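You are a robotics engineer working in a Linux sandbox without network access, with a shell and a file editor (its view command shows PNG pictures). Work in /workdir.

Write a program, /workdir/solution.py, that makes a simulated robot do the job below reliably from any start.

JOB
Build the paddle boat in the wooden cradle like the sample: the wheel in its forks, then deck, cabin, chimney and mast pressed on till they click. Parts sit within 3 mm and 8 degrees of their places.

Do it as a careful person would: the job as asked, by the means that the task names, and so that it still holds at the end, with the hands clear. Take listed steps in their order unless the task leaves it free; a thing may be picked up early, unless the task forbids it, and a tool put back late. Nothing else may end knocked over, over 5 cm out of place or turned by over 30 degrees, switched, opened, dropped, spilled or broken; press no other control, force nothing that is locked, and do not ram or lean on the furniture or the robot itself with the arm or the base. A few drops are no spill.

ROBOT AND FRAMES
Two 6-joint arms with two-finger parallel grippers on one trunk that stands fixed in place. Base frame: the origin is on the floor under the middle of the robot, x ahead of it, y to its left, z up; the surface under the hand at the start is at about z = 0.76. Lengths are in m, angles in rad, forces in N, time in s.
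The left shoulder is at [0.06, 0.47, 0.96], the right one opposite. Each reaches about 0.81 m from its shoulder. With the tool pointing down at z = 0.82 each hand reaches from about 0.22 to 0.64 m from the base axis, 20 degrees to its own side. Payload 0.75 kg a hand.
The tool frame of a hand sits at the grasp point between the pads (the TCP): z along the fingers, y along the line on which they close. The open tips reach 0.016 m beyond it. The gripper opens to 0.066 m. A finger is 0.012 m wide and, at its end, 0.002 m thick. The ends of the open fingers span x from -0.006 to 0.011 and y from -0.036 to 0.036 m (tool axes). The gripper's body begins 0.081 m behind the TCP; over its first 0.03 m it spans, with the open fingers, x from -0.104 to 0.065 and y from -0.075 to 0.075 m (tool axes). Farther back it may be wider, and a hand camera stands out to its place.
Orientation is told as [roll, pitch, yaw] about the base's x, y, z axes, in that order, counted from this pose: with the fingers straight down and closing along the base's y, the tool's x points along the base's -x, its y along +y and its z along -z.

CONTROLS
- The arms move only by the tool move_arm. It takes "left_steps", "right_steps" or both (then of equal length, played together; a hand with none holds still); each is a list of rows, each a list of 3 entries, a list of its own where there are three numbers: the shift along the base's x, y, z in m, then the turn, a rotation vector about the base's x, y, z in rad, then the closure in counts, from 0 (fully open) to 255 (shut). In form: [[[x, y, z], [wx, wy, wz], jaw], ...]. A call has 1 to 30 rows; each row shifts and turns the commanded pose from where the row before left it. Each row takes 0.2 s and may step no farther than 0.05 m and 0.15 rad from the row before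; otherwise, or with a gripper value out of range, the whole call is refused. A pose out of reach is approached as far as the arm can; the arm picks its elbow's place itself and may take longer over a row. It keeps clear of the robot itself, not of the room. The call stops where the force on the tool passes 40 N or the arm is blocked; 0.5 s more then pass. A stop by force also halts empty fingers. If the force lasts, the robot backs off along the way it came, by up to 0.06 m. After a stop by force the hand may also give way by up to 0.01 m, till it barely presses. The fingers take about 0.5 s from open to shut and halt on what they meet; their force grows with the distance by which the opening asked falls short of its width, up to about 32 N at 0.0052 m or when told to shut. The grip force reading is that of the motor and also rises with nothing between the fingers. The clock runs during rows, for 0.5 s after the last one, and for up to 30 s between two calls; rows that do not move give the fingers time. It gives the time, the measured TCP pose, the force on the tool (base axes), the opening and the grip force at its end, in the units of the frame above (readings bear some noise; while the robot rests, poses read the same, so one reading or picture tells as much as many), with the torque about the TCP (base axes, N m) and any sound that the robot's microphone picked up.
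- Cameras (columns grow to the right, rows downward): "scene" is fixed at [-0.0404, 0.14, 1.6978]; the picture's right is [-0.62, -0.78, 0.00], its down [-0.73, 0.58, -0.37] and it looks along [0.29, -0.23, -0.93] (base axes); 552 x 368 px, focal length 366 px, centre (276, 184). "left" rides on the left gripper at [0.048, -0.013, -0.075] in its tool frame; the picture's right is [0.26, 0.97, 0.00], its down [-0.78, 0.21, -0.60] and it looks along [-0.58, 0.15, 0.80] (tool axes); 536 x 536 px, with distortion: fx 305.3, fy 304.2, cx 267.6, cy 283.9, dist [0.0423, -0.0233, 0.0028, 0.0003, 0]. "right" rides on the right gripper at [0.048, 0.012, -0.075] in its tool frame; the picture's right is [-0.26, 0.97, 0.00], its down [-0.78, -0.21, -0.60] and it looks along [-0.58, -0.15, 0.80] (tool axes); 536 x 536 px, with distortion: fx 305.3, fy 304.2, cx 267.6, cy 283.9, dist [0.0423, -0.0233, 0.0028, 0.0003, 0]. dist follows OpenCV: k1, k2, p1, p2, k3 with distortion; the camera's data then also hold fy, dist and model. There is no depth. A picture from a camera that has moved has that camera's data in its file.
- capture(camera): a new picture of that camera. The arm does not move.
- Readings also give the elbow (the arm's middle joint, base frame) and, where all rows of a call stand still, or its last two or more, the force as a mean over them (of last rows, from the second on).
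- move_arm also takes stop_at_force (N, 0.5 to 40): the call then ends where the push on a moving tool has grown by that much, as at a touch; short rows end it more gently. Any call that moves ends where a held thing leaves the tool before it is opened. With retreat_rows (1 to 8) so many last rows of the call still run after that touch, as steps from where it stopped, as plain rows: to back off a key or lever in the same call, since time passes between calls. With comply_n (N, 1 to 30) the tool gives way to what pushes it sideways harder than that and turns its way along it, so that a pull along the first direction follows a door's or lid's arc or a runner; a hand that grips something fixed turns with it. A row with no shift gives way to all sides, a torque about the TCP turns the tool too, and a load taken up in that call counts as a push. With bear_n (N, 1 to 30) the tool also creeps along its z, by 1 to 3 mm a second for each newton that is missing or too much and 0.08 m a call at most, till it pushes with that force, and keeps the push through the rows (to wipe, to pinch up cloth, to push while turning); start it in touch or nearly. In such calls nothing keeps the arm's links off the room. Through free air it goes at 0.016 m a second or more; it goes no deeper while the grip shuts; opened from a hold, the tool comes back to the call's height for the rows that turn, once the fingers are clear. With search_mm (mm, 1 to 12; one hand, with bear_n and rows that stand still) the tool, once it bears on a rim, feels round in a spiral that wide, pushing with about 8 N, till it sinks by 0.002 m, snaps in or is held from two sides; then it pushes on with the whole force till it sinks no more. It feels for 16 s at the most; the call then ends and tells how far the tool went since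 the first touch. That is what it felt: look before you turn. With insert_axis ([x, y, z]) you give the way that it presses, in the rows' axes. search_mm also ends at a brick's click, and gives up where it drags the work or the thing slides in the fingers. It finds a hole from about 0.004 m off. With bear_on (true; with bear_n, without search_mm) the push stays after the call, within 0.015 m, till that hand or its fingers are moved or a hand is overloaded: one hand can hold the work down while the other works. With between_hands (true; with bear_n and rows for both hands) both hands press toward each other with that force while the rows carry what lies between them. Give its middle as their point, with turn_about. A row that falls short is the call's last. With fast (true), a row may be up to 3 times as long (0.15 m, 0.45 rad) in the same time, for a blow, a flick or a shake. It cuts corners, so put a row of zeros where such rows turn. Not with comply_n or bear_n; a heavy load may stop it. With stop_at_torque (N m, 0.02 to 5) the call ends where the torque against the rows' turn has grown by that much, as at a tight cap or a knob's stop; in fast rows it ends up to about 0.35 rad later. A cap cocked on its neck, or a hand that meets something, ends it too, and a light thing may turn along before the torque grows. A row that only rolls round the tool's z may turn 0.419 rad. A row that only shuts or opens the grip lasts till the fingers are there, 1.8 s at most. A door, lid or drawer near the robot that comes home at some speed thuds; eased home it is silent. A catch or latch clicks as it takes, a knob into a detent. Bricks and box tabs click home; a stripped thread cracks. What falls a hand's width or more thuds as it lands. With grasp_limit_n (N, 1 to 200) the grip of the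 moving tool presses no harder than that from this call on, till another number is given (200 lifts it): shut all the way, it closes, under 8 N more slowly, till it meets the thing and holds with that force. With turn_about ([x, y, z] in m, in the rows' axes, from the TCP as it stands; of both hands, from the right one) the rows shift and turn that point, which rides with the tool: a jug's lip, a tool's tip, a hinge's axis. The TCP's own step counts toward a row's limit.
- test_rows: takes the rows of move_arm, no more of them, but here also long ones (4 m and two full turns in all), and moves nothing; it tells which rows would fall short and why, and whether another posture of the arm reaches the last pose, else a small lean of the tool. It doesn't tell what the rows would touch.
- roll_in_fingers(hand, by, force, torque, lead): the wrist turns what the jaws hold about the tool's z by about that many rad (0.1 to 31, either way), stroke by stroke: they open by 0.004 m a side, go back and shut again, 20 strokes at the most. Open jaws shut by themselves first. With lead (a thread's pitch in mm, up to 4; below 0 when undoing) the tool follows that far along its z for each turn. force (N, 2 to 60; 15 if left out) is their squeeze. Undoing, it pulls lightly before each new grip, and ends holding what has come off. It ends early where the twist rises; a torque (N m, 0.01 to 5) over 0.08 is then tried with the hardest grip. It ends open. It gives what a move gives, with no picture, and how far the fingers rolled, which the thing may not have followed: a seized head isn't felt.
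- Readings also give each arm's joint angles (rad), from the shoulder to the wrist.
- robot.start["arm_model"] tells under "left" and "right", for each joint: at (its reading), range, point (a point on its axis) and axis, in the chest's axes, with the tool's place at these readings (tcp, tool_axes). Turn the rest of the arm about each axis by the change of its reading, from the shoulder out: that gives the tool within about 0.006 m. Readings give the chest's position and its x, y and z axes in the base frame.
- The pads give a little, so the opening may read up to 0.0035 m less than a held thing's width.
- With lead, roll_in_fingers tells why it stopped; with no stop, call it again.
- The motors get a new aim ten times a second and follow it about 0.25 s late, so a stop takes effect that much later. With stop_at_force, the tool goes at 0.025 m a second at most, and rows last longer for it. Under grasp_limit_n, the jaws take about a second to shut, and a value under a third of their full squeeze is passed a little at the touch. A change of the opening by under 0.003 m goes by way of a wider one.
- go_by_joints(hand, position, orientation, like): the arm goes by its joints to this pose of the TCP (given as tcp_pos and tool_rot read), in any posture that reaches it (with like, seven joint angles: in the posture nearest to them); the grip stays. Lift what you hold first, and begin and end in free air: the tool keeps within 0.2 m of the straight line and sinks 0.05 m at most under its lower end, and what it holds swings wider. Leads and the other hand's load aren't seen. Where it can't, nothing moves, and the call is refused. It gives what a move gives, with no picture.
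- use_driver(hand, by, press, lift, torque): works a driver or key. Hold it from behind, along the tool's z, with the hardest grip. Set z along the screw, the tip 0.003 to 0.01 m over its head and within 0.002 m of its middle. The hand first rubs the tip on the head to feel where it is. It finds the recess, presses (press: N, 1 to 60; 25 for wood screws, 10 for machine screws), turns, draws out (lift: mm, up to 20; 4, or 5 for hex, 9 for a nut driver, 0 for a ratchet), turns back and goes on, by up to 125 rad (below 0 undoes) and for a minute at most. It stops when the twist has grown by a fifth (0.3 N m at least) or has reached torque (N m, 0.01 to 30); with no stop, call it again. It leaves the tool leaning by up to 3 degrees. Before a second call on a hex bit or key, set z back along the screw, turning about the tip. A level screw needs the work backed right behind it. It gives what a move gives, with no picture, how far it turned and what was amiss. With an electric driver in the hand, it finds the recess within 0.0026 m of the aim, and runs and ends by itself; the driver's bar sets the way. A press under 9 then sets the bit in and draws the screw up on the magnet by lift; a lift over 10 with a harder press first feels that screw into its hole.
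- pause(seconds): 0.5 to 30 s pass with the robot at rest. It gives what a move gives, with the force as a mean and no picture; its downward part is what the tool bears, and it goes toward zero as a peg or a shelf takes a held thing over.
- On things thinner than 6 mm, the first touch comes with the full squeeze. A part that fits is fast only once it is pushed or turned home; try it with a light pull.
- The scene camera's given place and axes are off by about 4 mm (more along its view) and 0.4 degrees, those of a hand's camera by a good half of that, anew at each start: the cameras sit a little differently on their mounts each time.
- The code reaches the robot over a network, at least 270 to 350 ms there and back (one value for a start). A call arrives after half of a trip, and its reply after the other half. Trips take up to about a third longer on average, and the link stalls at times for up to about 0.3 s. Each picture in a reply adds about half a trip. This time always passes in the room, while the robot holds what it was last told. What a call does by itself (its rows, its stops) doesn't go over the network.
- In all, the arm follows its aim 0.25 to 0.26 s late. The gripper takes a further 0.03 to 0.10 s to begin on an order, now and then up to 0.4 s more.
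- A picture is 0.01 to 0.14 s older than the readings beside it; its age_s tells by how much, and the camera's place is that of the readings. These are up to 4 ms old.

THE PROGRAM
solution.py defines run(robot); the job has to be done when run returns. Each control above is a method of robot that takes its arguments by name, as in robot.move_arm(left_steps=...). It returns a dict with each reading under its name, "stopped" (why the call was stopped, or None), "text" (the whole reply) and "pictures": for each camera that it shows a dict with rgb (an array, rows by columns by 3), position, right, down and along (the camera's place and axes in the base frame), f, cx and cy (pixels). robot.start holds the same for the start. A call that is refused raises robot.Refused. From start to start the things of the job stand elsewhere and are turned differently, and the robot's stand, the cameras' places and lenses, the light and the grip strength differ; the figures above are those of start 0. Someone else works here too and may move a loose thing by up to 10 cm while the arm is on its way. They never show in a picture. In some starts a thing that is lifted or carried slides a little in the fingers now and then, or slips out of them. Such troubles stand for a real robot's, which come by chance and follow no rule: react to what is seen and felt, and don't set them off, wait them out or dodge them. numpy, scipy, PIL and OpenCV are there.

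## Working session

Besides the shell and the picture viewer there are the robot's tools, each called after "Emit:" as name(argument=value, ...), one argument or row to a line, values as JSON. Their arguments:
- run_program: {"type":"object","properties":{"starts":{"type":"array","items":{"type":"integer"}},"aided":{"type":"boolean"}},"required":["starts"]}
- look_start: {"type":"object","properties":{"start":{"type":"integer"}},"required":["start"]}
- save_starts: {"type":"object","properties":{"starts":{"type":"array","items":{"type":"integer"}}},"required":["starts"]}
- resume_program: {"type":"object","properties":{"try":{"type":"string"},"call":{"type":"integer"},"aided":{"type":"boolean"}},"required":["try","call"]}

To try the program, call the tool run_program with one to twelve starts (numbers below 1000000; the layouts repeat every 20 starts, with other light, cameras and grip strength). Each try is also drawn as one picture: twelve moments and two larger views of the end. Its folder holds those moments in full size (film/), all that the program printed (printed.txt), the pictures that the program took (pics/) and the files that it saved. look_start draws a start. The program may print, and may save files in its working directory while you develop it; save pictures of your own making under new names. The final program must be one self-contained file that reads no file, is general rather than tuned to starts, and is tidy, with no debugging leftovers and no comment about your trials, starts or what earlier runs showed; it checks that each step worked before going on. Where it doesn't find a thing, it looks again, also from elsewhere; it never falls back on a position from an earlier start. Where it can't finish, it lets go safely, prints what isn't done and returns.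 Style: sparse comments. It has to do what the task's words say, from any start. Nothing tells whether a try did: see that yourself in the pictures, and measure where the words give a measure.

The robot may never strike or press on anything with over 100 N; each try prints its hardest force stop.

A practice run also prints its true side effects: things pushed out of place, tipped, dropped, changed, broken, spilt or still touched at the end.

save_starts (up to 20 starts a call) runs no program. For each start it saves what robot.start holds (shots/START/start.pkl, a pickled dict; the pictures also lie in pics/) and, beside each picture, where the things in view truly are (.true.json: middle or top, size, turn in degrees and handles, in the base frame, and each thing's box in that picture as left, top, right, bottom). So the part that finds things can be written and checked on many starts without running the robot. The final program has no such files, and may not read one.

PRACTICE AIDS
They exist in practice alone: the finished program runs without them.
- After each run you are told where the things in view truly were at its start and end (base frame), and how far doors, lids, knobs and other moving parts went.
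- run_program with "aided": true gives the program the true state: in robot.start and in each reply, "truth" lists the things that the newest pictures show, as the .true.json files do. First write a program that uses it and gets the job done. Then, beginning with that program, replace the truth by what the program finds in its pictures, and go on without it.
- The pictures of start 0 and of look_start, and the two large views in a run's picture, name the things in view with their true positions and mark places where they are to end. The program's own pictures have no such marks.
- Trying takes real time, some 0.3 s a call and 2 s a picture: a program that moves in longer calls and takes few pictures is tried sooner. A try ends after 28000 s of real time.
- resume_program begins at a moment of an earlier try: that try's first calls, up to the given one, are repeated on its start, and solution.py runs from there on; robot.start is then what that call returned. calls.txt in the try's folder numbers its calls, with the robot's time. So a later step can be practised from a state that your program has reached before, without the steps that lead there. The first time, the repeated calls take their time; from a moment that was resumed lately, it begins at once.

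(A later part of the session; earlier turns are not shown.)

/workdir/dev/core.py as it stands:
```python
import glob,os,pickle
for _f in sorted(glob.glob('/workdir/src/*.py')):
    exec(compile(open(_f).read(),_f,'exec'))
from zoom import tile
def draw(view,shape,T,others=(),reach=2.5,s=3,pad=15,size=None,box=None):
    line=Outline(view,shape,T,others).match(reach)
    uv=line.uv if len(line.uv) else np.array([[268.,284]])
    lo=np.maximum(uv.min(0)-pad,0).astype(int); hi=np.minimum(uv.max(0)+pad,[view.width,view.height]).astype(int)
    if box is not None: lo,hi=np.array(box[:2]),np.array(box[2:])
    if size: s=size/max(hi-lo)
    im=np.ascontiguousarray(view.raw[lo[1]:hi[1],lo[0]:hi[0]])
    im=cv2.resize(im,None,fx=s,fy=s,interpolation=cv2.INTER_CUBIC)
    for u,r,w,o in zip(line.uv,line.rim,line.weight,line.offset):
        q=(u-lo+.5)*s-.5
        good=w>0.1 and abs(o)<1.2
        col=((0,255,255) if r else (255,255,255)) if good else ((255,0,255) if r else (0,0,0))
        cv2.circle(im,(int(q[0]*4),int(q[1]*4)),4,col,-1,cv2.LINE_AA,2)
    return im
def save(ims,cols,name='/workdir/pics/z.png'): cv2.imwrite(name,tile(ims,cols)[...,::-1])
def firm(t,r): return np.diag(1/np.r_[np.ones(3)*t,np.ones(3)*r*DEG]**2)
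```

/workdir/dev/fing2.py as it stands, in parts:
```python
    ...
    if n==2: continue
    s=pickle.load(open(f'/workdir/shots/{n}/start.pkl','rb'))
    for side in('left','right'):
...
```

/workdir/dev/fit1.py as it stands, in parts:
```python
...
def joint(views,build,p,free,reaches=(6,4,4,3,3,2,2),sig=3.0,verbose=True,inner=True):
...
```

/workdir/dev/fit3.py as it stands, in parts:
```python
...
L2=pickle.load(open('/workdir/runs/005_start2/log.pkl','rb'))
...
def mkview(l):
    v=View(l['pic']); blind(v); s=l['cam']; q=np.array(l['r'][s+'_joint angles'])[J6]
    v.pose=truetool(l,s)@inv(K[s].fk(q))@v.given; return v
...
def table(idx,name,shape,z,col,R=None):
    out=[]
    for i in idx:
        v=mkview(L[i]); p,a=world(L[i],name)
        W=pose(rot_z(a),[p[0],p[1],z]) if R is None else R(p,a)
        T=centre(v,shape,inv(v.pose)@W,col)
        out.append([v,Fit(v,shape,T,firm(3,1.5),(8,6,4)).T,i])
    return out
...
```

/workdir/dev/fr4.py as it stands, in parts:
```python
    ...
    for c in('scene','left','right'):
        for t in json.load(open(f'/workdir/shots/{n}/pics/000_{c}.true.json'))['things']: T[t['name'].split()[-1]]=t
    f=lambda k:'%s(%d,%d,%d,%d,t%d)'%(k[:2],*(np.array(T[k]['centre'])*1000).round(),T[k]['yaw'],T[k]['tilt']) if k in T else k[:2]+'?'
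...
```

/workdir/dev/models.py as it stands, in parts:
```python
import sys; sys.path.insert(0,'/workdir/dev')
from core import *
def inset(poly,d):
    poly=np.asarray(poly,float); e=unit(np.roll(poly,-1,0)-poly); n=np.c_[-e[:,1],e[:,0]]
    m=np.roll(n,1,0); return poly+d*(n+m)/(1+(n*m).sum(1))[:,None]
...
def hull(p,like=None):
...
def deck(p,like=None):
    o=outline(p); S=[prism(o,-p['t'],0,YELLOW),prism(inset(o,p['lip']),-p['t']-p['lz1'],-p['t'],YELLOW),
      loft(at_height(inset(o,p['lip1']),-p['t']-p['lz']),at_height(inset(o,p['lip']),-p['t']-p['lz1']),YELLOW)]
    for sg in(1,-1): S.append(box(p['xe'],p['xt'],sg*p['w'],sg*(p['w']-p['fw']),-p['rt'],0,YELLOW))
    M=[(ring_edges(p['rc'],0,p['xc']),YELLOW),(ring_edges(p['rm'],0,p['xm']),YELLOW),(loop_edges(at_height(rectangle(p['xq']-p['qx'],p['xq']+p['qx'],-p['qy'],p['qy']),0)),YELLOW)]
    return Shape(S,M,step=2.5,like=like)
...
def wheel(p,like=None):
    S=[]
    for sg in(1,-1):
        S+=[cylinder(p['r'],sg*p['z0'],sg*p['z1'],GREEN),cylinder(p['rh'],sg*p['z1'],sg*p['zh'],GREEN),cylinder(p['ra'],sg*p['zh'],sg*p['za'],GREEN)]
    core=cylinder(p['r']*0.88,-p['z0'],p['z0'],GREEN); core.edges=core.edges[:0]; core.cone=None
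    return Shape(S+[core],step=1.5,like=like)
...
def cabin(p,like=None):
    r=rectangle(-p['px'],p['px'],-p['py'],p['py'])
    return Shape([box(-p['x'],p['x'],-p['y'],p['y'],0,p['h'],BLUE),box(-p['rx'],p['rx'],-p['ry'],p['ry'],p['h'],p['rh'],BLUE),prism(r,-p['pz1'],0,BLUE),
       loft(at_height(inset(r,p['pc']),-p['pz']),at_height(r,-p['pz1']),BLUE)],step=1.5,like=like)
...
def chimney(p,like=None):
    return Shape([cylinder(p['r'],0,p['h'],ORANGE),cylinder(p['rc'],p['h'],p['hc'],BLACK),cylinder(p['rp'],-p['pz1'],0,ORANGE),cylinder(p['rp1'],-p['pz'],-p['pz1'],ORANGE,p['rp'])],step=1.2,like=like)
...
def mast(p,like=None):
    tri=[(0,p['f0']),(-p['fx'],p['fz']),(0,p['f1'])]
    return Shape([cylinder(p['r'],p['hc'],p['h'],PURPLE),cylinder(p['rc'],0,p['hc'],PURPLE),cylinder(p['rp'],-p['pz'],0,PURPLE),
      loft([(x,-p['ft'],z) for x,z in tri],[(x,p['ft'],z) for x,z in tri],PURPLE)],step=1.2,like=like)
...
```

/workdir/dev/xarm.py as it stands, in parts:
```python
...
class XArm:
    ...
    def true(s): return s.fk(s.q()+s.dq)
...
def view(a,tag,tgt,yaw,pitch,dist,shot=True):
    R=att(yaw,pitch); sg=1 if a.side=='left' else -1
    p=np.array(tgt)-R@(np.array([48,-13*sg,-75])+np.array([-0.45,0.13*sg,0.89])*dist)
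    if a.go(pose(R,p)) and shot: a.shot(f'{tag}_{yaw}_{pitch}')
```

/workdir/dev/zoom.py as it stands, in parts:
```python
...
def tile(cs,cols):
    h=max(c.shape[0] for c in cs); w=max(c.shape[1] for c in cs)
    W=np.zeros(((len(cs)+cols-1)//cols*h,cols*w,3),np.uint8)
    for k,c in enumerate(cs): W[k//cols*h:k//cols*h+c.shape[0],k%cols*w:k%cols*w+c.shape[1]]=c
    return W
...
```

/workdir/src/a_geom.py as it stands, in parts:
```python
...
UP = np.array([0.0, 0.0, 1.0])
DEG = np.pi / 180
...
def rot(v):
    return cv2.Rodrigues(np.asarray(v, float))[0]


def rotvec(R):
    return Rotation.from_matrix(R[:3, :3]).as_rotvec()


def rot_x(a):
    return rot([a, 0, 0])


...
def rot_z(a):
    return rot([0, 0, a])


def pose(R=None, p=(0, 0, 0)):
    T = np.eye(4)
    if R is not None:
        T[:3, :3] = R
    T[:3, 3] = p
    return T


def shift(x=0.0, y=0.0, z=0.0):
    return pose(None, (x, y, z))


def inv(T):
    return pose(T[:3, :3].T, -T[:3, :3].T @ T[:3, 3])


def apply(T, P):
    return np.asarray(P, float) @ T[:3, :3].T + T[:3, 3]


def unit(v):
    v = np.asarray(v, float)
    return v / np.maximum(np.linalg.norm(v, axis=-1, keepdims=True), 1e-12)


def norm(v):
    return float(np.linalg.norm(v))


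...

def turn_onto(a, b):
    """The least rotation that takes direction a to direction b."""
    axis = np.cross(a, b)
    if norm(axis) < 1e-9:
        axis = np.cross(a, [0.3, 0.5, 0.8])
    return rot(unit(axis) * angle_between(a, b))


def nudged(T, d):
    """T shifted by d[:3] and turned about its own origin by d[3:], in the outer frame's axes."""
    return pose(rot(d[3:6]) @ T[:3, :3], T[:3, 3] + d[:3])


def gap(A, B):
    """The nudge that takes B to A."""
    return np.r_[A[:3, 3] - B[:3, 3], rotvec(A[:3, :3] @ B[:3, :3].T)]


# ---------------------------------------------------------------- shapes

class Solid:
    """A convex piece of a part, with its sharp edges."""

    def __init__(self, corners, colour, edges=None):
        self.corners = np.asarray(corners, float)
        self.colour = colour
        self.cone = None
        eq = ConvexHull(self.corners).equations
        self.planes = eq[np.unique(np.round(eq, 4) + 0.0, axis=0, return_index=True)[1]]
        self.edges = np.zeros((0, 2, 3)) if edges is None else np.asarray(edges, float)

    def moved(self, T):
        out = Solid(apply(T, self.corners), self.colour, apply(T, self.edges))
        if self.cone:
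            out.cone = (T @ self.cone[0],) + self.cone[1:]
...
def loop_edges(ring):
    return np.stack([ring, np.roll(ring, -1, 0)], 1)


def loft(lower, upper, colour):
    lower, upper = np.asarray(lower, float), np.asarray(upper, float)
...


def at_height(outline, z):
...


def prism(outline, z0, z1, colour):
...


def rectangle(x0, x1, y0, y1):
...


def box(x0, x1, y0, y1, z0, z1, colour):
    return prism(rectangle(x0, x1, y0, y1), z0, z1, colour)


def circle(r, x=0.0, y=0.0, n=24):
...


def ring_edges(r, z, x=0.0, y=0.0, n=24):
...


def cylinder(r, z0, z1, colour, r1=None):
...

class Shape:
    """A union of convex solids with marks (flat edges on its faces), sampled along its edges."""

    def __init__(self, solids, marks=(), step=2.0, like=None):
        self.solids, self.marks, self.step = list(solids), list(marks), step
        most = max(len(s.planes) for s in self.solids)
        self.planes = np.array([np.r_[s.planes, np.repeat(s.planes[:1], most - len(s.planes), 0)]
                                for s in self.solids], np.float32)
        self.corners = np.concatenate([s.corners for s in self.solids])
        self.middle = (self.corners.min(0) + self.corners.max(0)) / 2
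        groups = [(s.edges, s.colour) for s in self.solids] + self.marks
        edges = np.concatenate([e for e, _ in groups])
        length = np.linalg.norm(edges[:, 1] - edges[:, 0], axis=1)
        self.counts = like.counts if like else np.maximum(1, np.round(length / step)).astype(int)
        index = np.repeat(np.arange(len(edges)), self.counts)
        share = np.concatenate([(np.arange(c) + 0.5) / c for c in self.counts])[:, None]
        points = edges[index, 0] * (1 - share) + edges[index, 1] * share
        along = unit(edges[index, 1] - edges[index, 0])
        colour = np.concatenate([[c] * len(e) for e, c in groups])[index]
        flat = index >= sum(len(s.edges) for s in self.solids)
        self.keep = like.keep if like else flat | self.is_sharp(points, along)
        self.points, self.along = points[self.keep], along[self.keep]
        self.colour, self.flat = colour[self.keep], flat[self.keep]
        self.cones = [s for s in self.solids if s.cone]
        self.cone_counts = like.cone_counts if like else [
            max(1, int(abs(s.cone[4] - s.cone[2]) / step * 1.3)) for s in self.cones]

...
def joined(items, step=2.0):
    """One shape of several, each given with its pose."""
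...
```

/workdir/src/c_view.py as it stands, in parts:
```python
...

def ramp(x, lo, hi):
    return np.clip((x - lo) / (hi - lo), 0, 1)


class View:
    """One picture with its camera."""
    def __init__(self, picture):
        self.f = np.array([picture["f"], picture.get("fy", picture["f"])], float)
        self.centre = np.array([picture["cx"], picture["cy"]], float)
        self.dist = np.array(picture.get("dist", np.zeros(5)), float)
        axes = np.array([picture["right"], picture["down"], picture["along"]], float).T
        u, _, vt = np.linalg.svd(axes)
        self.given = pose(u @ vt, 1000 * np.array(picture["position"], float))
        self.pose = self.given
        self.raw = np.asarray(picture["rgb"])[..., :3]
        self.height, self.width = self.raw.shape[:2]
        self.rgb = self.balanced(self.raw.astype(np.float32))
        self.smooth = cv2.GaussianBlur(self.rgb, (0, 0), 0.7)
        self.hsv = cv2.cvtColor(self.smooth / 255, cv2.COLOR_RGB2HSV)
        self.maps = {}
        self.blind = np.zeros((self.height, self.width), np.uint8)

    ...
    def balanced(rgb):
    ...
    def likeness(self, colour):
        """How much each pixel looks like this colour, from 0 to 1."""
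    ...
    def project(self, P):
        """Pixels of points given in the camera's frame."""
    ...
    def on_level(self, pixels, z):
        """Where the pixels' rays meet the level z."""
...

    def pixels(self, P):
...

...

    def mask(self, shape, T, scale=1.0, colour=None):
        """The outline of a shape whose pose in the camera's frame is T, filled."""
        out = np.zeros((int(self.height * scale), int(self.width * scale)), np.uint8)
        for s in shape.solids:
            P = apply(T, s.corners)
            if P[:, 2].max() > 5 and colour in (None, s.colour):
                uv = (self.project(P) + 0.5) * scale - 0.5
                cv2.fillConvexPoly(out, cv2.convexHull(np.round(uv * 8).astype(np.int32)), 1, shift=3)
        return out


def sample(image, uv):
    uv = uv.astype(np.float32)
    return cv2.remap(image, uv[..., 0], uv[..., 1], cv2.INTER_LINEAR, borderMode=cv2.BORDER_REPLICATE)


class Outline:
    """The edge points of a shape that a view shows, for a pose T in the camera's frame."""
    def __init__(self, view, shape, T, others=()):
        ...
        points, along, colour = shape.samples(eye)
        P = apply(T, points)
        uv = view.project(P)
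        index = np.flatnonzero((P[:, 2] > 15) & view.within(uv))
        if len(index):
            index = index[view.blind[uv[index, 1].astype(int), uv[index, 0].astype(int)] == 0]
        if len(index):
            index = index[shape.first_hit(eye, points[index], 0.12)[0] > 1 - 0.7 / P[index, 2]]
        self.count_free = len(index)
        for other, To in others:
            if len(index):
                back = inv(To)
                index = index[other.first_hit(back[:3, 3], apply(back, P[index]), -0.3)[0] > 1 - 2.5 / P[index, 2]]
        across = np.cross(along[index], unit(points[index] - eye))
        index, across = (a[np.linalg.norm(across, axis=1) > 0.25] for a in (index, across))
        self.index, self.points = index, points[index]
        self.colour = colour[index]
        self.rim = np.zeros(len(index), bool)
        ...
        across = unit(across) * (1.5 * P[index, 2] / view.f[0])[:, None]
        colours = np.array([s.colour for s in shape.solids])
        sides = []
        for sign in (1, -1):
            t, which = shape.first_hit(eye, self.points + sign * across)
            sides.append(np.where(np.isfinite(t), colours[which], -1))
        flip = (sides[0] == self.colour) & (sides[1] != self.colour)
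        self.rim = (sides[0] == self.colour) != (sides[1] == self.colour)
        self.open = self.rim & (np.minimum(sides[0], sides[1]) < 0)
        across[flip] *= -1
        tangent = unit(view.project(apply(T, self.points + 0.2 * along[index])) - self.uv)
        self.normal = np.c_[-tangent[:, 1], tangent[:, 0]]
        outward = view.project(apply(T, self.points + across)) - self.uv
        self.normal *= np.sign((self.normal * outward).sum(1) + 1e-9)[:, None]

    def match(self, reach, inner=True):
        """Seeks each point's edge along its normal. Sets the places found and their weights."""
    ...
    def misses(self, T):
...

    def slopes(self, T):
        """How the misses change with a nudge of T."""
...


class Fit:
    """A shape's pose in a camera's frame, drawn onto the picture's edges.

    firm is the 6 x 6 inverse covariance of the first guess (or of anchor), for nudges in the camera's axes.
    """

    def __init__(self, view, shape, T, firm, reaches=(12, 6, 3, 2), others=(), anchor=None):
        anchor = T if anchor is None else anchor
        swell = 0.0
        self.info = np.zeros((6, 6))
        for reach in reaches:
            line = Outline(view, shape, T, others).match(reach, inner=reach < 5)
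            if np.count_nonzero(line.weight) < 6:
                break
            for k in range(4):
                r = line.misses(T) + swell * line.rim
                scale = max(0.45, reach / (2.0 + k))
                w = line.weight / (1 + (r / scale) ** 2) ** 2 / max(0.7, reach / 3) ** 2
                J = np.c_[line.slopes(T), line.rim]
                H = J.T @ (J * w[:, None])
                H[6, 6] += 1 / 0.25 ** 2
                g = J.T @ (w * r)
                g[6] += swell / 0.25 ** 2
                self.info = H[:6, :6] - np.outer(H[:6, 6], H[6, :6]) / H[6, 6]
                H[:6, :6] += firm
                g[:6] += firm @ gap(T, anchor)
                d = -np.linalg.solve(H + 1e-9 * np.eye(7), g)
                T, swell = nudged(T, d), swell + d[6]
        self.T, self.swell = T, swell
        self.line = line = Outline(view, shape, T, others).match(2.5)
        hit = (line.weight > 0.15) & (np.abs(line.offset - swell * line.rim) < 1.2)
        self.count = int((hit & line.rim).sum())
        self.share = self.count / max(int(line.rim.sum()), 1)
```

```bash
cd /workdir; mkdir -p old && cp -r src old/src1 && sed -i "s#/workdir/src/\*.py#/workdir/old/src1/*.py#" dev/core.py
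python - <<'E'
s=open('/workdir/src/a_geom.py').read()
s=s.replace('''def turn_onto(a, b):''','''def cross(a, b):
    return np.array([a[1] * b[2] - a[2] * b[1], a[2] * b[0] - a[0] * b[2], a[0] * b[1] - a[1] * b[0]])


def turn_about(axis, a, b):
    """The angle about the axis from a to b."""
    return float(np.arctan2(axis @ cross(a, b), a @ b - (a @ axis) * (b @ axis)))


def turn_onto(a, b):''')
s=s.replace('''def gap(A, B):
    """The nudge that takes B to A."""
    return np.r_[A[:3, 3] - B[:3, 3], rotvec(A[:3, :3] @ B[:3, :3].T)]
''','''def gap(A, B):
    """The nudge that takes B to A."""
    return np.r_[A[:3, 3] - B[:3, 3], rotvec(A[:3, :3] @ B[:3, :3].T)]


def both_ways(T):
    """Takes nudges from the axes of T to the outer ones."""
    return np.kron(np.eye(2), T[:3, :3])


def lever(r):
    """Takes a nudge about one point to the nudge about a point r from it."""
    out = np.eye(6)
    out[:3, 3:] = np.cross(r, np.eye(3))
    return out


def firmness(shifts, degrees):
    """The inverse covariance of a pose that is known to within these amounts."""
    return np.diag(np.r_[np.ones(3) * shifts, np.ones(3) * degrees * DEG] ** -2.0)
''')
s=s.replace('''def box(x0''','''def inset(outline, d):
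    along = unit(np.roll(outline, -1, 0) - outline)
    after = np.c_[-along[:, 1], along[:, 0]]
    before = np.roll(after, 1, 0)
    return outline + d * (after + before) / (1 + (after * before).sum(1))[:, None]


def box(x0''')
s=s.replace('''class Shape:
''','''def blank(solid):
    """The solid without edges: it hides what is behind it, but is not sought in pictures."""
    return Solid(solid.corners, solid.colour)


class Shape:
''')
s=s.replace('''        self.middle = (self.corners.min(0) + self.corners.max(0)) / 2
''','''        self.middle = (self.corners.min(0) + self.corners.max(0)) / 2
        self.radius = float(np.linalg.norm(self.corners - self.middle, axis=1).max())
''')
s=s.replace('''        self.cones = [s''','''        self.spots = np.unique(np.round(np.r_[self.corners, self.points] / 4), axis=0, return_index=True)[1]
        self.spots = np.r_[self.corners, self.points][self.spots]
        self.cones = [s''')
s=s[:s.index('''

# ---------------------------------------------------------------- the parts''')] if 'the parts' in s else s
open('/workdir/src/a_geom.py','w').write(s)
E
python -c "
exec(open('/workdir/src/a_geom.py').read())
r=np.array([1.,2,3]); w=np.array([.1,.2,-.4]); print((lever(r)@np.r_[0,0,0,w])[:3],np.cross(w,r))"
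cat > src/b_parts.py <<'E'


# ---------------------------------------------------------------- the things

RED, GREEN, YELLOW, BLUE, ORANGE, PURPLE, WOOD, BLACK = range(8)
# hue, its spread below and above, least saturation
HUES = {RED: (0, 22, 11, 0.25), GREEN: (135, 35, 28, 0.3), YELLOW: (51, 9, 16, 0.42), BLUE: (218, 17, 20, 0.35),
        ORANGE: (20, 10, 7, 0.45), PURPLE: (272, 25, 28, 0.2), WOOD: (34, 9, 9, 0.28)}
TABLE = 760.0
PLATE = 10.0
# The boat's frame: x towards the bow, origin in the middle of the hull's bottom.
OUTLINE = np.array([[-40.4, -27], [34.7, -27], [61, -17.8], [79.5, 0], [61, 17.8], [34.7, 27], [-40.4, 27]])
RIM, DECK_TOP, SLOT_X, SLOT_Z = 27.6, 32.9, -63.6, 18.6
CHIMNEY_X, CABIN_X, MAST_X = -25.44, 10.6, 48.76


def hull_shape():
    inner = inset(OUTLINE, 2.65)
    solids = [loft(at_height(inset(OUTLINE, 3.15), 0), at_height(OUTLINE, 5.3), RED)]
    solids += [prism([OUTLINE[k - 1], OUTLINE[k], inner[k], inner[k - 1]], 5.3, RIM, RED) for k in range(7)]
    for y0, y1 in ((27, 21.25), (-27, -21.25)):
        solids.append(box(-79.5, -40.4, y0, y1, 8.0, SLOT_Z, RED))
        for end, way in ((-79.5, -1), (-40.4, 1)):
            x = SLOT_X + 3.4 * way
            side = [(end, SLOT_Z), (x, SLOT_Z), (x, RIM - 1.6), (x + 1.6 * way, RIM), (end, RIM)]
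            solids.append(loft([(x, y0, z) for x, z in side], [(x, y1, z) for x, z in side], RED))
    return Shape(solids, step=2.5)


def deck_shape():
    plug = inset(OUTLINE, 3.0)
    solids = [prism(OUTLINE, -5.3, 0, YELLOW), prism(plug, -10.6, -5.3, YELLOW),
              loft(at_height(inset(OUTLINE, 5.1), -12.7), at_height(plug, -10.6), YELLOW),
              box(-79.5, -40.4, 21.3, 27, -5.3, 0, YELLOW), box(-79.5, -40.4, -27, -21.3, -5.3, 0, YELLOW)]
    socket = at_height(rectangle(CABIN_X - 10.76, CABIN_X + 10.76, -8.66, 8.66), 0)
    holes = [ring_edges(4.6, 0, CHIMNEY_X), ring_edges(3.6, 0, MAST_X), loop_edges(socket)]
    return Shape(solids, [(edges, YELLOW) for edges in holes], step=2.5)


def wheel_shape():
    solids = [blank(cylinder(16.8, -15.3, 15.3, GREEN))]
    for s in (1, -1):
        solids += [cylinder(19.1, s * 15.3, s * 17.3, GREEN), cylinder(6.4, s * 17.3, s * 19.9, GREEN),
                   cylinder(2.4, s * 19.9, s * 28, GREEN)]
    return Shape(solids, step=1.5)


def cabin_shape():
    plug = rectangle(-10.1, 10.1, -8.2, 8.2)
    return Shape([box(-18, 18, -15.8, 15.8, 0, 26.9, BLUE), box(-20.1, 20.1, -18, 18, 26.9, 29.6, BLUE),
                  prism(plug, -3.8, 0, BLUE),
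                  loft(at_height(inset(plug, 1.5), -5.8), at_height(plug, -3.8), BLUE)], step=1.5)


def chimney_shape():
    return Shape([cylinder(8.95, 0, 30.3, ORANGE), cylinder(9.45, 30.3, 38, BLACK),
                  cylinder(3.4, -5.5, 0, ORANGE)], step=1.2)


def mast_shape():
    flag = [(0, 36.6), (-26, 47.4), (0, 58.5)]
    return Shape([cylinder(3.2, 2.7, 60.4, PURPLE), cylinder(5.5, 0, 2.7, PURPLE), cylinder(2.6, -5.5, 0, PURPLE),
                  loft([(x, -0.8, z) for x, z in flag], [(x, 0.8, z) for x, z in flag], PURPLE)], step=1.2)


def cradle_shape():
    def post(x, y, degrees, half):
        side = [(0, 0), (8.7, 0), (8.7, 14.1), (4.5, 14.1), (0, 9.6)]
        solid = loft([(u, -half, z) for u, z in side], [(u, half, z) for u, z in side], WOOD)
        return solid.moved(pose(rot_z(degrees * DEG), (x, y, 0)))

    solids, marks = [box(-95.3, 99.1, -44.8, 44.8, -PLATE, 0, WOOD)], []
    for s in (1, -1):
        solids += [post(-31.6, s * 27.9, s * 90, 6.8), post(26.3, s * 27.9, s * 90, 6.8),
                   post(-80.5, s * 24, 180, 4.85), post(70.5, s * 9.6, s * 47, 5.8)]
        marks += [(ring_edges(3.2, 0.3, x, s * y, 12), WOOD) for x, y in ((-60.3, 37), (86.8, 35))]
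    return Shape(solids, marks, step=2.5)


def rack_shape():
    holes = [(ring_edges(4.5, 0, -25.1), WOOD), (ring_edges(3.6, 0, 25.1), WOOD)]
    return Shape([box(-45.1, 45.1, -17.9, 17.9, -13.6, 0, WOOD)], holes, step=2.5)


def finger_solids(width):
    """The fingers in the hand's frame, whose origin lies between their tips."""
    solids = []
    for s in (1, -1):
        tip, near, far = s * width / 2, s * (width / 2 + 6), s * (width / 2 + 28.6)
        wedge = loft(at_height(rectangle(-26.8, 17.2, near, far), -61.3),
                     at_height(rectangle(-4.95, 5, tip, tip + s * 1.8), 0), BLACK)
        wedge.edges = wedge.edges[4:]
        knuckle = cylinder(8, 0, 23.5, BLACK).moved(pose(rot_x(-s * np.pi / 2), (23, near, -73)))
        solids += [wedge, blank(knuckle), blank(box(-28, 24, near, far, -97, -61.3, BLACK))]
    return solids


HAND_BODY = [(-28, 22, -76, 76, -128, -97), (20, 63, -28, 28, -115, -84), (-108, -25, -42, 42, -160, -97),
             (-35, 30, -35, 35, -250, -128)]


class Grip:
    """A way to hold a part: the hand's pose in the part's frame and the opening to come with."""

    def __init__(self, point, closing, coming, width, opening, fits, cost=0.0):
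        y, z = unit(closing), unit(coming)
        self.pose = pose(np.c_[cross(y, z), y, z], point)
        self.width, self.opening, self.fits, self.cost = width, opening, fits, cost


def grips_about(closing, degrees, point, width, opening, fits, beyond=0.0, cost=0.0):
    """Grips from above the part, tilted about the closing line, with the camera on either side."""
    out = []
    for a in degrees:
        coming = rot(unit(closing) * a * DEG) @ -UP
        tips = np.array(point, float) + beyond * coming
        out += [Grip(tips, s * np.array(closing), coming, width, opening, fits, cost) for s in (1, -1)]
    return out


X, Y = np.eye(3)[:2]
TILTS = (0, 10, -10, 20, -20, 30, -30, 40, -40)
UNDER = (180, 160, -160, 140, -140)
ASIDE = (90, -90, 70, -70, 110, -110)


def hull_grips():
    out = grips_about(Y, TILTS, (-3, 0, 15), 53.1, 66, True)
    for x in (-25, 20):
        out += grips_about(Y, UNDER, (x, 0, 13), 53.1, 66, False)
        out += grips_about(Y, (0, 20, -20), (x, 0, 15), 53.1, 66, False)
        out += [Grip((x, s * 17, 13.8), k * UP, -s * Y, 27, 46, False, 1) for s in (1, -1) for k in (1, -1)]
    return out


def deck_grips():
    out = []
    for x in (0, -25, 22):
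        out += grips_about(Y, TILTS, (x, 0, -4.3), 53.1, 66, True, cost=abs(x) / 50)
        out += grips_about(Y, UNDER, (x, 0, -1.8), 53.1, 66, False)
    return out


def wheel_grips():
    return [Grip((-10.5, 0, 0), s * UP, X, 33.8, 50, True) for s in (1, -1)]


def cabin_grips():
    out = []
    for closing, width, cost in ((Y, 31.6, 0), (X, 36, 0.2)):
        out += grips_about(closing, TILTS, (0, 0, 9), width, width + 22, True, cost=cost)
        out += grips_about(closing, ASIDE + UNDER + (55, -55), (0, 0, 11), width - 0.5, width + 22, False)
    return out


def chimney_grips():
    return (grips_about(Y, (0, 10, 20, 30, 40), (0, 0, 21), 17.4, 40, True)
            + grips_about(Y, (90, 70, 110), (0, 0, 10), 17.4, 36, False, beyond=4)
            + grips_about(Y, (180, 160), (0, 0, 12), 17.4, 40, False))


def mast_grips():
    out = grips_about(Y, TILTS[:7], (0, 0, 48), 6, 26, True)
    for a in range(0, 180, 15):
        for z, cost in ((18, 0), (10, 0.3), (26, 0.3)):
            out += grips_about(rot_z(a * DEG) @ X, ASIDE[:4], (0, 0, z), 6, 22, False, beyond=2.6, cost=cost)
    return out


class Thing:
    """Something on the table. downs are the directions in its own frame in which it can lie."""

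    def __init__(self, name, shape, colours, downs=(-UP,), home=None, grips=(), spins=1):
        self.name, self.shape, self.colours = name, shape, colours
        self.rests = [turn_onto(unit(d), -UP) for d in downs]
        self.home, self.grips = home, grips
        self.twins = [pose(rot_z(2 * np.pi * k / spins)) for k in range(spins)]
        self.round = spins > 2
        self.pose = None
        self.stay = None
        self.fitted = False

    def middle(self, T=None):
        return apply(self.pose if T is None else T, self.shape.middle)

    def resting(self, R, x, y, level):
        """The pose with this turn in which its middle is over x, y and it stands on the level."""
        middle = R @ self.shape.middle
        return pose(R, (x - middle[0], y - middle[1], level - (self.shape.corners @ R[2]).min()))


def make_parts():
    """The parts in the order in which they are fitted."""
    on_deck = [shift(x, 0, DECK_TOP) for x in (0, CABIN_X, CHIMNEY_X, MAST_X)]
    cabin_downs = (-UP, UP, (1, 0, -0.08), (0, 1, -0.08), (0.58, 0, -0.81), (0, 0.6, -0.8))
    mast_downs = [(-np.sin(a * DEG), np.cos(a * DEG), 0.04) for a in (6, 174, -40, -90, -140, 35, 145)]
    return [
        Thing("hull", hull_shape(), [RED], (-UP, UP, Y, -Y), np.eye(4), hull_grips()),
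        Thing("wheel", wheel_shape(), [GREEN], (X, (0.54, 0, -0.84)),
              pose(rot_x(np.pi / 2), (SLOT_X, 0, SLOT_Z + 2.4)), wheel_grips(), 72),
        Thing("deck", deck_shape(), [YELLOW], (-UP, UP), on_deck[0], deck_grips()),
        Thing("cabin", cabin_shape(), [BLUE], cabin_downs, on_deck[1], cabin_grips(), 2),
        Thing("chimney", chimney_shape(), [ORANGE], (-UP, (1, 0, -0.016), UP), on_deck[2], chimney_grips(), 24),
        Thing("mast", mast_shape(), [PURPLE], mast_downs, on_deck[3], mast_grips())]


def sample_shape(parts):
    stand = Shape([blank(box(-60, 60, -22, 22, -20.7, 0, WOOD)), box(-1, 1, -1, 1, -2, -1, WOOD)])
    return joined([(p.shape, p.home) for p in parts] + [(stand, np.eye(4))], 2.5)
E
python - <<'E'
s=open('/workdir/src/c_view.py').read()
a=s.index('    def mask(self'); b=s.index('def sample(')
s=s[:a]+'''    def paint(self, solids, T, corner=(0, 0), size=None, scale=1.0):
        """Draws solids at the pose T: each pixel holds the colour's number plus one."""
        out = np.zeros(size or (self.height, self.width), np.uint8)
        P = apply(inv(self.pose) @ T, np.concatenate([s.corners for s in solids]))
        uv = np.round(((self.project(P) + 0.5 - corner) * scale - 0.5) * 8).astype(np.int32)
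        ends = np.cumsum([0] + [len(s.corners) for s in solids])
        depth = np.add.reduceat(P[:, 2], ends[:-1]) / np.diff(ends)
        for k in np.argsort(-depth):
            if depth[k] > 0:
                cv2.fillConvexPoly(out, cv2.convexHull(uv[ends[k]:ends[k + 1]]), solids[k].colour + 1, shift=3)
        return out

    def pixels_per_mm(self, point):
        return self.f[0] / max(apply(inv(self.pose), point)[2], 20.0)


def grown(mask, r):
    r = max(int(round(r)), 1)
    return cv2.dilate((mask > 0).astype(np.uint8), cv2.getStructuringElement(cv2.MORPH_ELLIPSE, (2 * r + 1,) * 2))


'''+s[b:]
a=s.index('class Fit:')
s=s[:a]+'''class Fit:
    """A shape's pose, drawn onto the edges in one or more views.

    firm is the inverse covariance of the first guess; others are shapes, with their poses, that may hide it.
    """

    def __init__(self, views, shape, T, firm, reaches=(8, 5, 3, 2), others=()):
        anchor, swell = T, 0.0
        self.info = np.zeros((6, 6))
        for reach in reaches:
            lines = [self.outline(view, shape, T, others).match(reach, inner=reach < 5) for view in views]
            if sum(np.count_nonzero(line.weight) for line in lines) < 6:
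                break
            for k in range(4):
                H, g = np.zeros((7, 7)), np.zeros(7)
                for line in lines:
                    seen = inv(line.view.pose) @ T
                    r = line.misses(seen) + swell * line.rim
                    w = line.weight / (1 + (r / max(0.45, reach / (2.0 + k))) ** 2) ** 2 / max(0.7, reach / 3) ** 2
                    J = np.c_[line.slopes(seen) @ both_ways(line.view.pose).T, line.rim]
                    H += J.T @ (J * w[:, None])
                    g += J.T @ (w * r)
                H[6, 6] += SWELL ** -2
                g[6] += swell * SWELL ** -2
                self.info = H[:6, :6] - np.outer(H[:6, 6], H[6, :6]) / H[6, 6]
                H[:6, :6] += firm
                g[:6] += firm @ gap(T, anchor)
                d = -np.linalg.solve(H, g)
                T, swell = nudged(T, d), swell + d[6]
        self.pose = T
        self.lines = [self.outline(view, shape, T, others).match(2.5) for view in views]
        rim = np.concatenate([line.rim for line in self.lines])
        hit = np.concatenate([(line.weight > 0.12) & (np.abs(line.offset) < 1.3) for line in self.lines])
        self.count = int((hit & rim).sum())
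        self.share = self.count / max(int(rim.sum()), 1)
        self.inner = int((hit & ~rim).sum()) / max(int((~rim).sum()), 10)

    @staticmethod
    def outline(view, shape, T, others):
        back = inv(view.pose)
        return Outline(view, shape, back @ T, [(other, back @ To) for other, To in others])


class Patch:
    """The piece of a view around a point, as far as it has a thing's colours."""

    def __init__(self, view, thing, point, hidden, seed=None):
        self.view, self.thing = view, thing
        radius = thing.shape.radius * view.pixels_per_mm(point)
        self.scale = min(1.0, 45 / radius)
        self.margin = int(0.5 * radius * self.scale) + 2
        half = int(1.9 * radius + 6)
        self.corner = np.round(view.pixels(point)).astype(int) - half
        self.size = (int(2 * half * self.scale),) * 2
        warp = np.c_[np.eye(2), 0.5 - self.corner] * self.scale - [[0, 0, 0.5]]

        def cut(image):
            image = cv2.GaussianBlur(image.astype(np.float32), (0, 0), 0.35 / self.scale)
            return cv2.warpAffine(image, warp, self.size)

        self.free = cut(hidden == 0)
        self.like = {c: cut(view.likeness(c)) * self.free for c in thing.colours}
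        self.total = float((sum(self.like.values()) * (1 if seed is None else cut(seed))).sum())

    def paint(self, T):
        return self.view.paint(self.thing.shape.solids, T, self.corner, self.size, self.scale)

    def overlap(self, T):
        """How well the thing at T covers its colour, from 0 to 1, and the share of it that is in sight."""
        labels = self.paint(T)
        own = np.isin(labels, np.add(self.thing.colours, 1))
        common = sum(like[labels == c + 1].sum() for c, like in self.like.items())
        seen = self.free[own].sum()
        return common / max(seen + max(self.total - common, 0), 1), seen / max(own.sum(), 1)

    def slide(self, T):
        """Shifts the thing over the table to where it covers its colour best."""
        m = self.margin
        labels = self.paint(T)[m:-m, m:-m]
        masks = {c: (labels == c + 1).astype(np.float32) for c in self.like}
        common = sum(cv2.matchTemplate(self.like[c], masks[c], cv2.TM_CCORR) for c in masks)
        whole = sum(masks.values())
        seen = cv2.matchTemplate(self.free, whole, cv2.TM_CCORR)
        score = common / (0.9 * seen + 0.1 * whole.sum() + np.maximum(self.total - common, 0) + 1)
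        dy, dx = np.unravel_index(score.argmax(), score.shape)
        middle = self.thing.middle(T)
        moved = self.view.on_level([self.view.pixels(middle) + np.array([dx - m, dy - m]) / self.scale], middle[2])
        return float(score[dy, dx]), shift(*(moved[0] - middle)) @ T


def blobs(view, thing, hidden, level):
    """Spots of the thing's colours that are big enough: their places on the level and their masks."""
    like = sum(view.likeness(c) for c in thing.colours) * (hidden == 0)
    scale = view.pixels_per_mm(view.on_level([view.centre], level)[0])
    count, labels = cv2.connectedComponents(grown(like > 0.5, min(3 * scale, 4)))
    weights = np.bincount(labels.ravel(), like.ravel(), count)
    out = []
    for k in [k for k in np.argsort(-weights) if k and weights[k] > 5][:12]:
        rows, columns = np.nonzero((labels == k) & (like > 0.5))
        point = view.on_level([(columns.mean(), rows.mean())], level)[0]
        if weights[k] > (0.2 * thing.shape.radius * view.pixels_per_mm(point)) ** 2:
            out.append((point, labels == k))
    return out


def guesses(view, thing, point, seed, hidden, level, rests=None):
    """Poses in which the thing would make this spot of colour, each with its score, best first."""
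    patch = Patch(view, thing, point, hidden, grown(seed, 8 * view.pixels_per_mm(point)))
    pixel, out = view.pixels(point), []
    for R in thing.rests[:rests]:
        height = thing.middle(thing.resting(R, 0, 0, level))[2]
        x, y = view.on_level([pixel], height)[0, :2]
        upright = abs(R[2, 2]) > 0.99
        turns = 1 if upright and thing.round else 24 // len(thing.twins) if upright else 24
        tried = [patch.slide(thing.resting(rot_z(k * 15 * DEG) @ R, x, y, level)) for k in range(turns)]
        peaks = [t for k, t in enumerate(tried) if t[0] >= max(tried[k - 1][0], tried[(k + 1) % turns][0])]
        for _, T in sorted(peaks, key=lambda t: -t[0])[:2]:
            for step in (6, 3):
                spun = [thing.resting(rot_z(a * DEG) @ T[:3, :3], *thing.middle(T)[:2], level) for a in (0, -step, step)]
                score, T = max((patch.slide(S) for S in spun), key=lambda t: t[0])
            out.append((score, T))
    return sorted(out, key=lambda t: -t[0])
'''
s=s.replace('''def ramp(x''','''SWELL = 0.15


def ramp(x''')
s=s.replace('''        self.given = pose(u @ vt, 1000 * np.array(picture["position"], float))
        self.pose = self.given
''','''        self.pose = pose(u @ vt, 1000 * np.array(picture["position"], float))
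''')
s=s.replace('''        self.rgb = self.balanced(self.raw.astype(np.float32))
        self.smooth = cv2.GaussianBlur(self.rgb, (0, 0), 0.7)
''','''        self.smooth = cv2.GaussianBlur(self.balanced(self.raw.astype(np.float32)), (0, 0), 0.7)
''')
s=s.replace("        self.count_free = len(index)\n","").replace("        self.open = self.rim & (np.minimum(sides[0], sides[1]) < 0)\n","")
open('/workdir/src/c_view.py','w').write(s)
E
cat > dev/k.py <<'E'
import glob,os,pickle,json,sys,time
for _f in sorted(glob.glob('/workdir/src/*.py')):
    exec(compile(open(_f).read(),_f,'exec'))
sys.path.insert(0,'/workdir/dev')
from zoom import tile
np.set_printoptions(precision=1,suppress=True,linewidth=200)
def draw(view,items,size=None,s=3,pad=15,box=None,others=(),text=None):
    lines=[Fit.outline(view,shape,T,list(others)+[o for o in items if o[0] is not shape]).match(2.5) for shape,T in items]
    uv=np.concatenate([l.uv for l in lines]+[np.zeros((0,2))])
    if not len(uv): uv=np.array([[100.,100],[400,300]])
    lo=np.maximum(uv.min(0)-pad,0).astype(int); hi=np.minimum(uv.max(0)+pad,[view.width,view.height]).astype(int)
    if box is not None: lo,hi=np.array(box[:2]),np.array(box[2:])
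    if size: s=size/max(hi-lo)
    im=cv2.resize(np.ascontiguousarray(view.raw[lo[1]:hi[1],lo[0]:hi[0]]),None,fx=s,fy=s,interpolation=cv2.INTER_CUBIC)
    for line in lines:
      for u,r,w,o in zip(line.uv,line.rim,line.weight,line.offset):
        q=(u-lo+.5)*s-.5; good=w>0.1 and abs(o)<1.2
        col=((0,255,255) if r else (255,255,255)) if good else ((255,0,255) if r else (0,0,0))
        cv2.circle(im,(int(q[0]*4),int(q[1]*4)),4 if s>1.5 else 2,col,-1,cv2.LINE_AA,2)
    if text: cv2.putText(im,text,(3,12),0,0.42,(0,0,0),3); cv2.putText(im,text,(3,12),0,0.42,(255,255,0),1)
    return im
def save(ims,cols,name='/workdir/pics/z.png'): cv2.imwrite(name,tile(ims,cols)[...,::-1])
def start(n): return pickle.load(open(f'/workdir/shots/{n}/start.pkl','rb'))
def truth(n):
    T={}
    for c in('scene','left','right'):
        for t in json.load(open(f'/workdir/shots/{n}/pics/000_{c}.true.json'))['things']: T[t['name'].split()[-1]]=t
    return T
E
cat > dev/t1.py <<'E'
from k import *
parts=make_parts(); S=Thing('sample',sample_shape(parts),[RED,YELLOW,BLUE,GREEN,ORANGE,PURPLE])
L=pickle.load(open('/workdir/runs/005_start2/log.pkl','rb'))
import fit3
ims=[]
for i in (0,1,3,5,7,8,9,10,11):
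    v=View(L[i]['pic']); o=fit3.mkview(L[i]); v.pose=o.pose@shift(); v.blind=o.blind
    F=Fit([v],S.shape,pose(rot_z(-np.pi/2),(552,126,780.7)),firmness(5,2),(12,8,5,3,2)); print(i,F.pose[:3,3],F.share,F.count)
    ims.append(draw(v,[(S.shape,F.pose)],size=490,pad=40))
save(ims,3)
E
cd dev; python t1.py
```

```text
[ 1.4 -0.7  0. ] [ 1.4 -0.7  0. ]
0 [557.6 122.2 780.3] 0.8368055555555556 482
1 [556.3 121.5 779. ] 0.8153846153846154 371
3 [554.9 120.1 780.4] 0.8669064748201439 241
5 [550.6 120.7 781.7] 0.6617647058823529 45
7 [553.8 119.3 778.6] 0.8776223776223776 251
8 [555.6 124.1 781.6] 0.7804878048780488 192
9 [550.6 127.5 784. ] 0.9666666666666667 58
10 [556.9 125.4 782.7] 0.7172774869109948 137
11 [557.  122.3 779. ] 0.8557213930348259 516
```

View /workdir/pics/z.png

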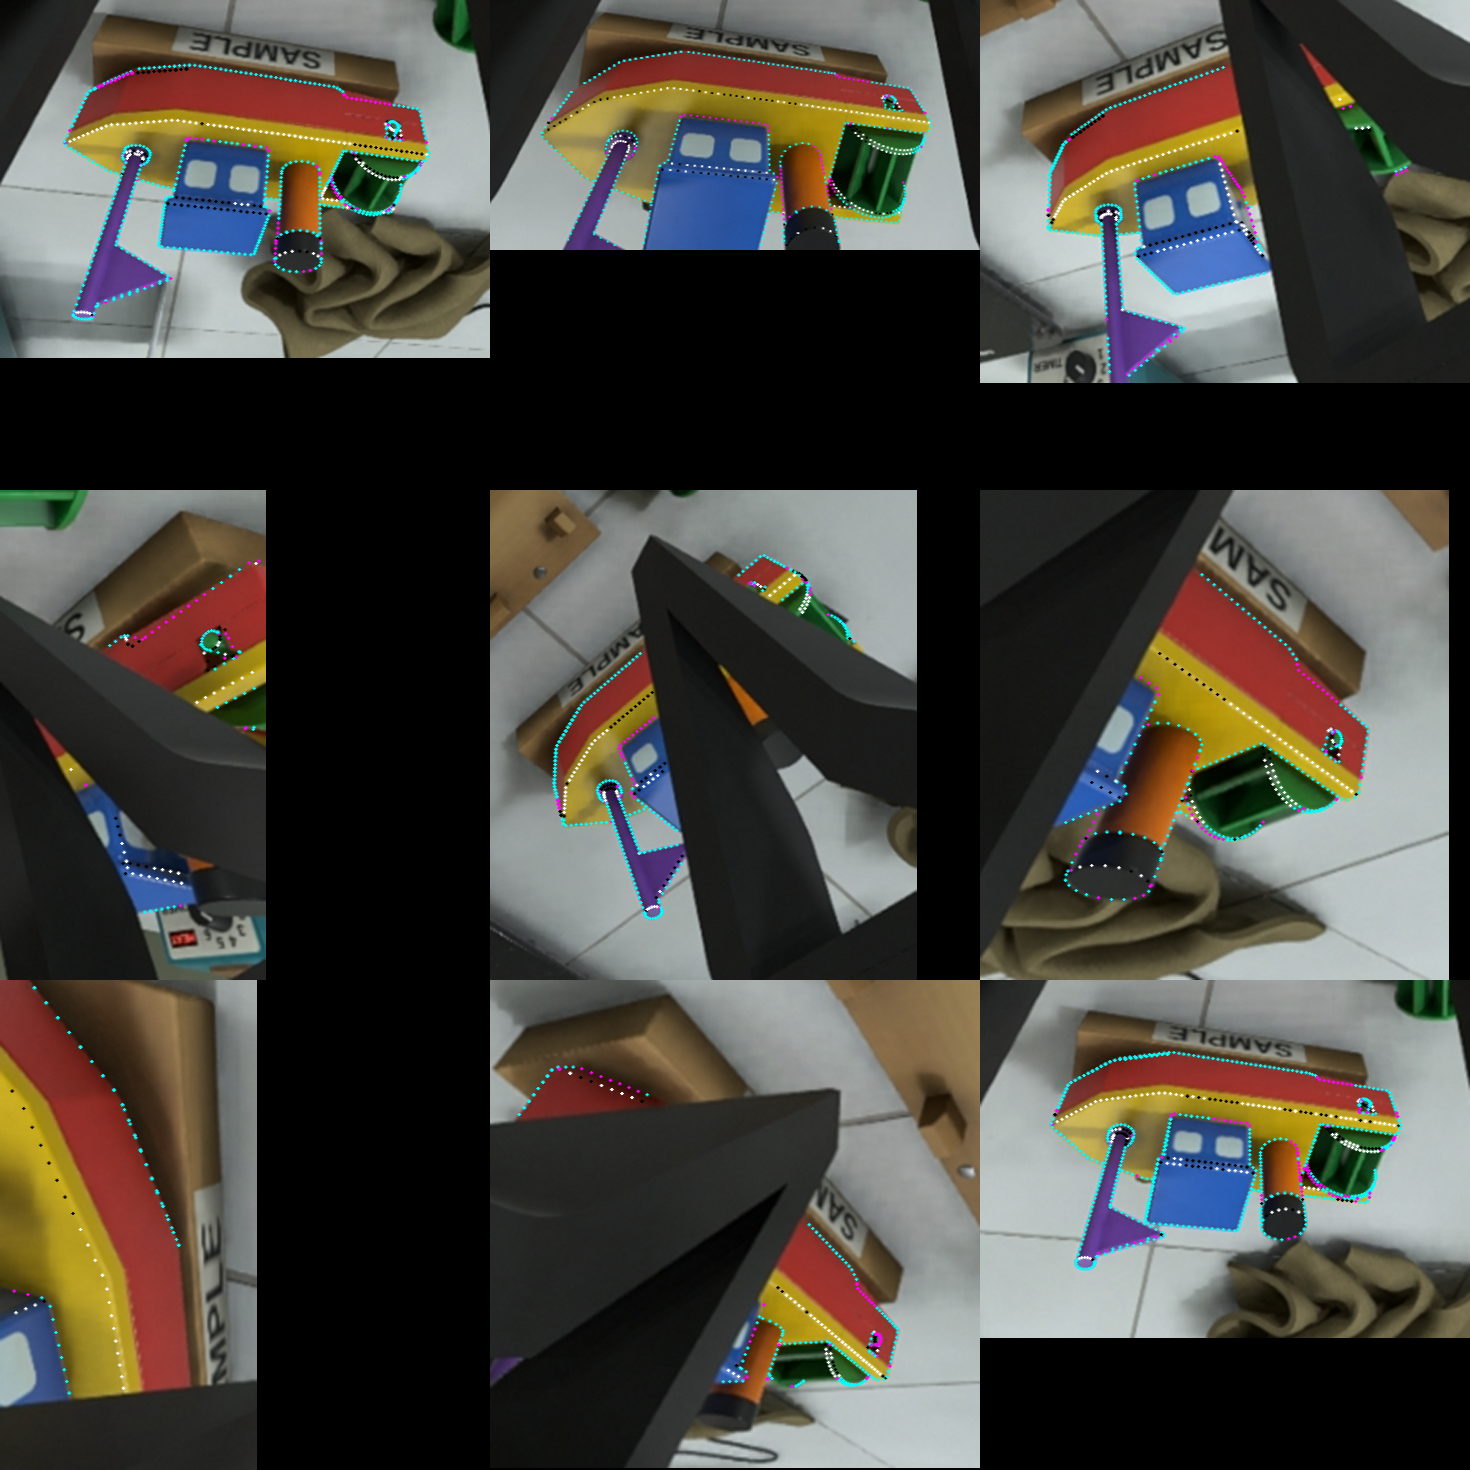

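```bash
cd /workdir/dev; cat > fit5.py <<'E'
from fit3 import *
P=dict(xt=-40.4,x1=34.7,x2=61,w2=17.8,xb=79.5,w=27,h=27.6,hc=5.3,bi=3.15,fz=8,xs=-63.6,t=5.3,wz=21,wx=-63.6,wr=19.1,z0=15.3,z1=17.3,za=28,ra=2.4,
 xq=10.6,cx=18,cy=15.8,ch=26.9,rx=20.1,ry=18,rh=29.6,xc=-25.44,r=8.95,hh=30.3,rc=9.45,hcap=38,xm=48.76,mr=3.2,mh=60.4,mc=5.5,mhc=2.7,f0=36.6,f1=58.5,fx=26,ffz=47.4,
 sx0=-64,sx1=70,sy=24,sz=20.7)
def build(p,like=None):
    H=hull({**HULL,**{k:p[k] for k in('xt','x1','x2','w2','xb','w','h','hc','bi','fz','xs')},'floor':5.4,'sz':18.6})
    D=deck({**DECK,**{k:p[k] for k in('xt','x1','x2','w2','xb','w','t')},'rt':p['t']})
    W=wheel(dict(r=p['wr'],z0=p['z0'],z1=p['z1'],ra=p['ra'],za=p['za'],rh=6.4,zh=19.9))
    C=cabin({**CABIN,'x':p['cx'],'y':p['cy'],'h':p['ch'],'rx':p['rx'],'ry':p['ry'],'rh':p['rh']})
    Ch=chimney({**CHIM,'r':p['r'],'h':p['hh'],'rc':p['rc'],'hc':p['hcap']})
    M=mast({**MAST,'r':p['mr'],'h':p['mh'],'rc':p['mc'],'hc':p['mhc'],'f0':p['f0'],'f1':p['f1'],'fx':p['fx'],'fz':p['ffz']})
    top=p['h']+p['t']; S=[box(p['sx0'],p['sx1'],-p['sy'],p['sy'],-p['sz'],0,WOOD)]
    for s,T in((H,np.eye(4)),(D,shift(0,0,top)),(W,pose(rot_x(np.pi/2),(p['wx'],0,p['wz']))),(C,shift(p['xq'],0,top)),(Ch,shift(p['xc'],0,top)),(M,shift(p['xm'],0,top))): S+=s.moved(T)[0]
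    return Shape(S,step=1.5,like=like)
s=build(P); V=[]
for LL in(L2,L):
  for i,l in enumerate(LL):
    if LL is L2 and i>11 and i!=18: continue
    v=mkview(l); T=inv(v.pose)@pose(rot_z(-np.pi/2),(555,122,780.7))
    if len(Outline(v,s,T).index)<350 or T[2,3]>330: continue
    F=Fit(v,s,T,firm(5,2),(12,8,5,3,2))
    if F.share>.7 and F.count>200: V.append([v,F.T,i])
print(len(V),[x[2] for x in V])
p=joint(V,build,P,[k for k in P if k not in('xb','xs','w')],(6,5,4,3,2,2),sig=1.0)
s=build(p); save([draw(v,s,T,size=490) for v,T,i in V[:6]],3)
E
time python fit5.py
```

```text
7 [0, 3, 7, 8, 11, 26, 29]
xt=-40.59(0.07) x1=34.36(0.28) x2=60.55(0.24) w2=18.04(0.15) h=28.08(0.18) hc=3.66(0.12) bi=3.76(0.24) fz=6.41(0.17) t=5.58(0.14) wz=21.35(0.14) wx=-63.66(0.07) wr=18.97(0.08) z0=15.01(0.07) z1=17.07(0.06) za=26.99(0.15) ra=2.78(0.09) xq=10.78(0.07) cx=17.93(0.05) cy=14.64(0.09) ch=28.71(0.10) rx=19.97(0.04) ry=18.11(0.05) rh=29.46(0.06) xc=-25.51(0.07) r=8.64(0.05) hh=30.48(0.08) rc=9.26(0.04) hcap=38.54(0.08) xm=48.96(0.08) mr=3.17(0.03) mh=60.49(0.10) mc=5.61(0.26) mhc=-1.33(0.16) f0=36.59(0.15) f1=58.76(0.15) fx=26.27(0.19) ffz=47.71(0.11) sx0=-70.45(0.09) sx1=70.95(0.47) sy=27.57(0.10) sz=20.42(0.12)
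rms 0.3 swell [ 0.  -0.  -0.   0.  -0.  -0.1  0.1]
real	0m19.652s
user	0m19.514s
sys	0m0.968s
```

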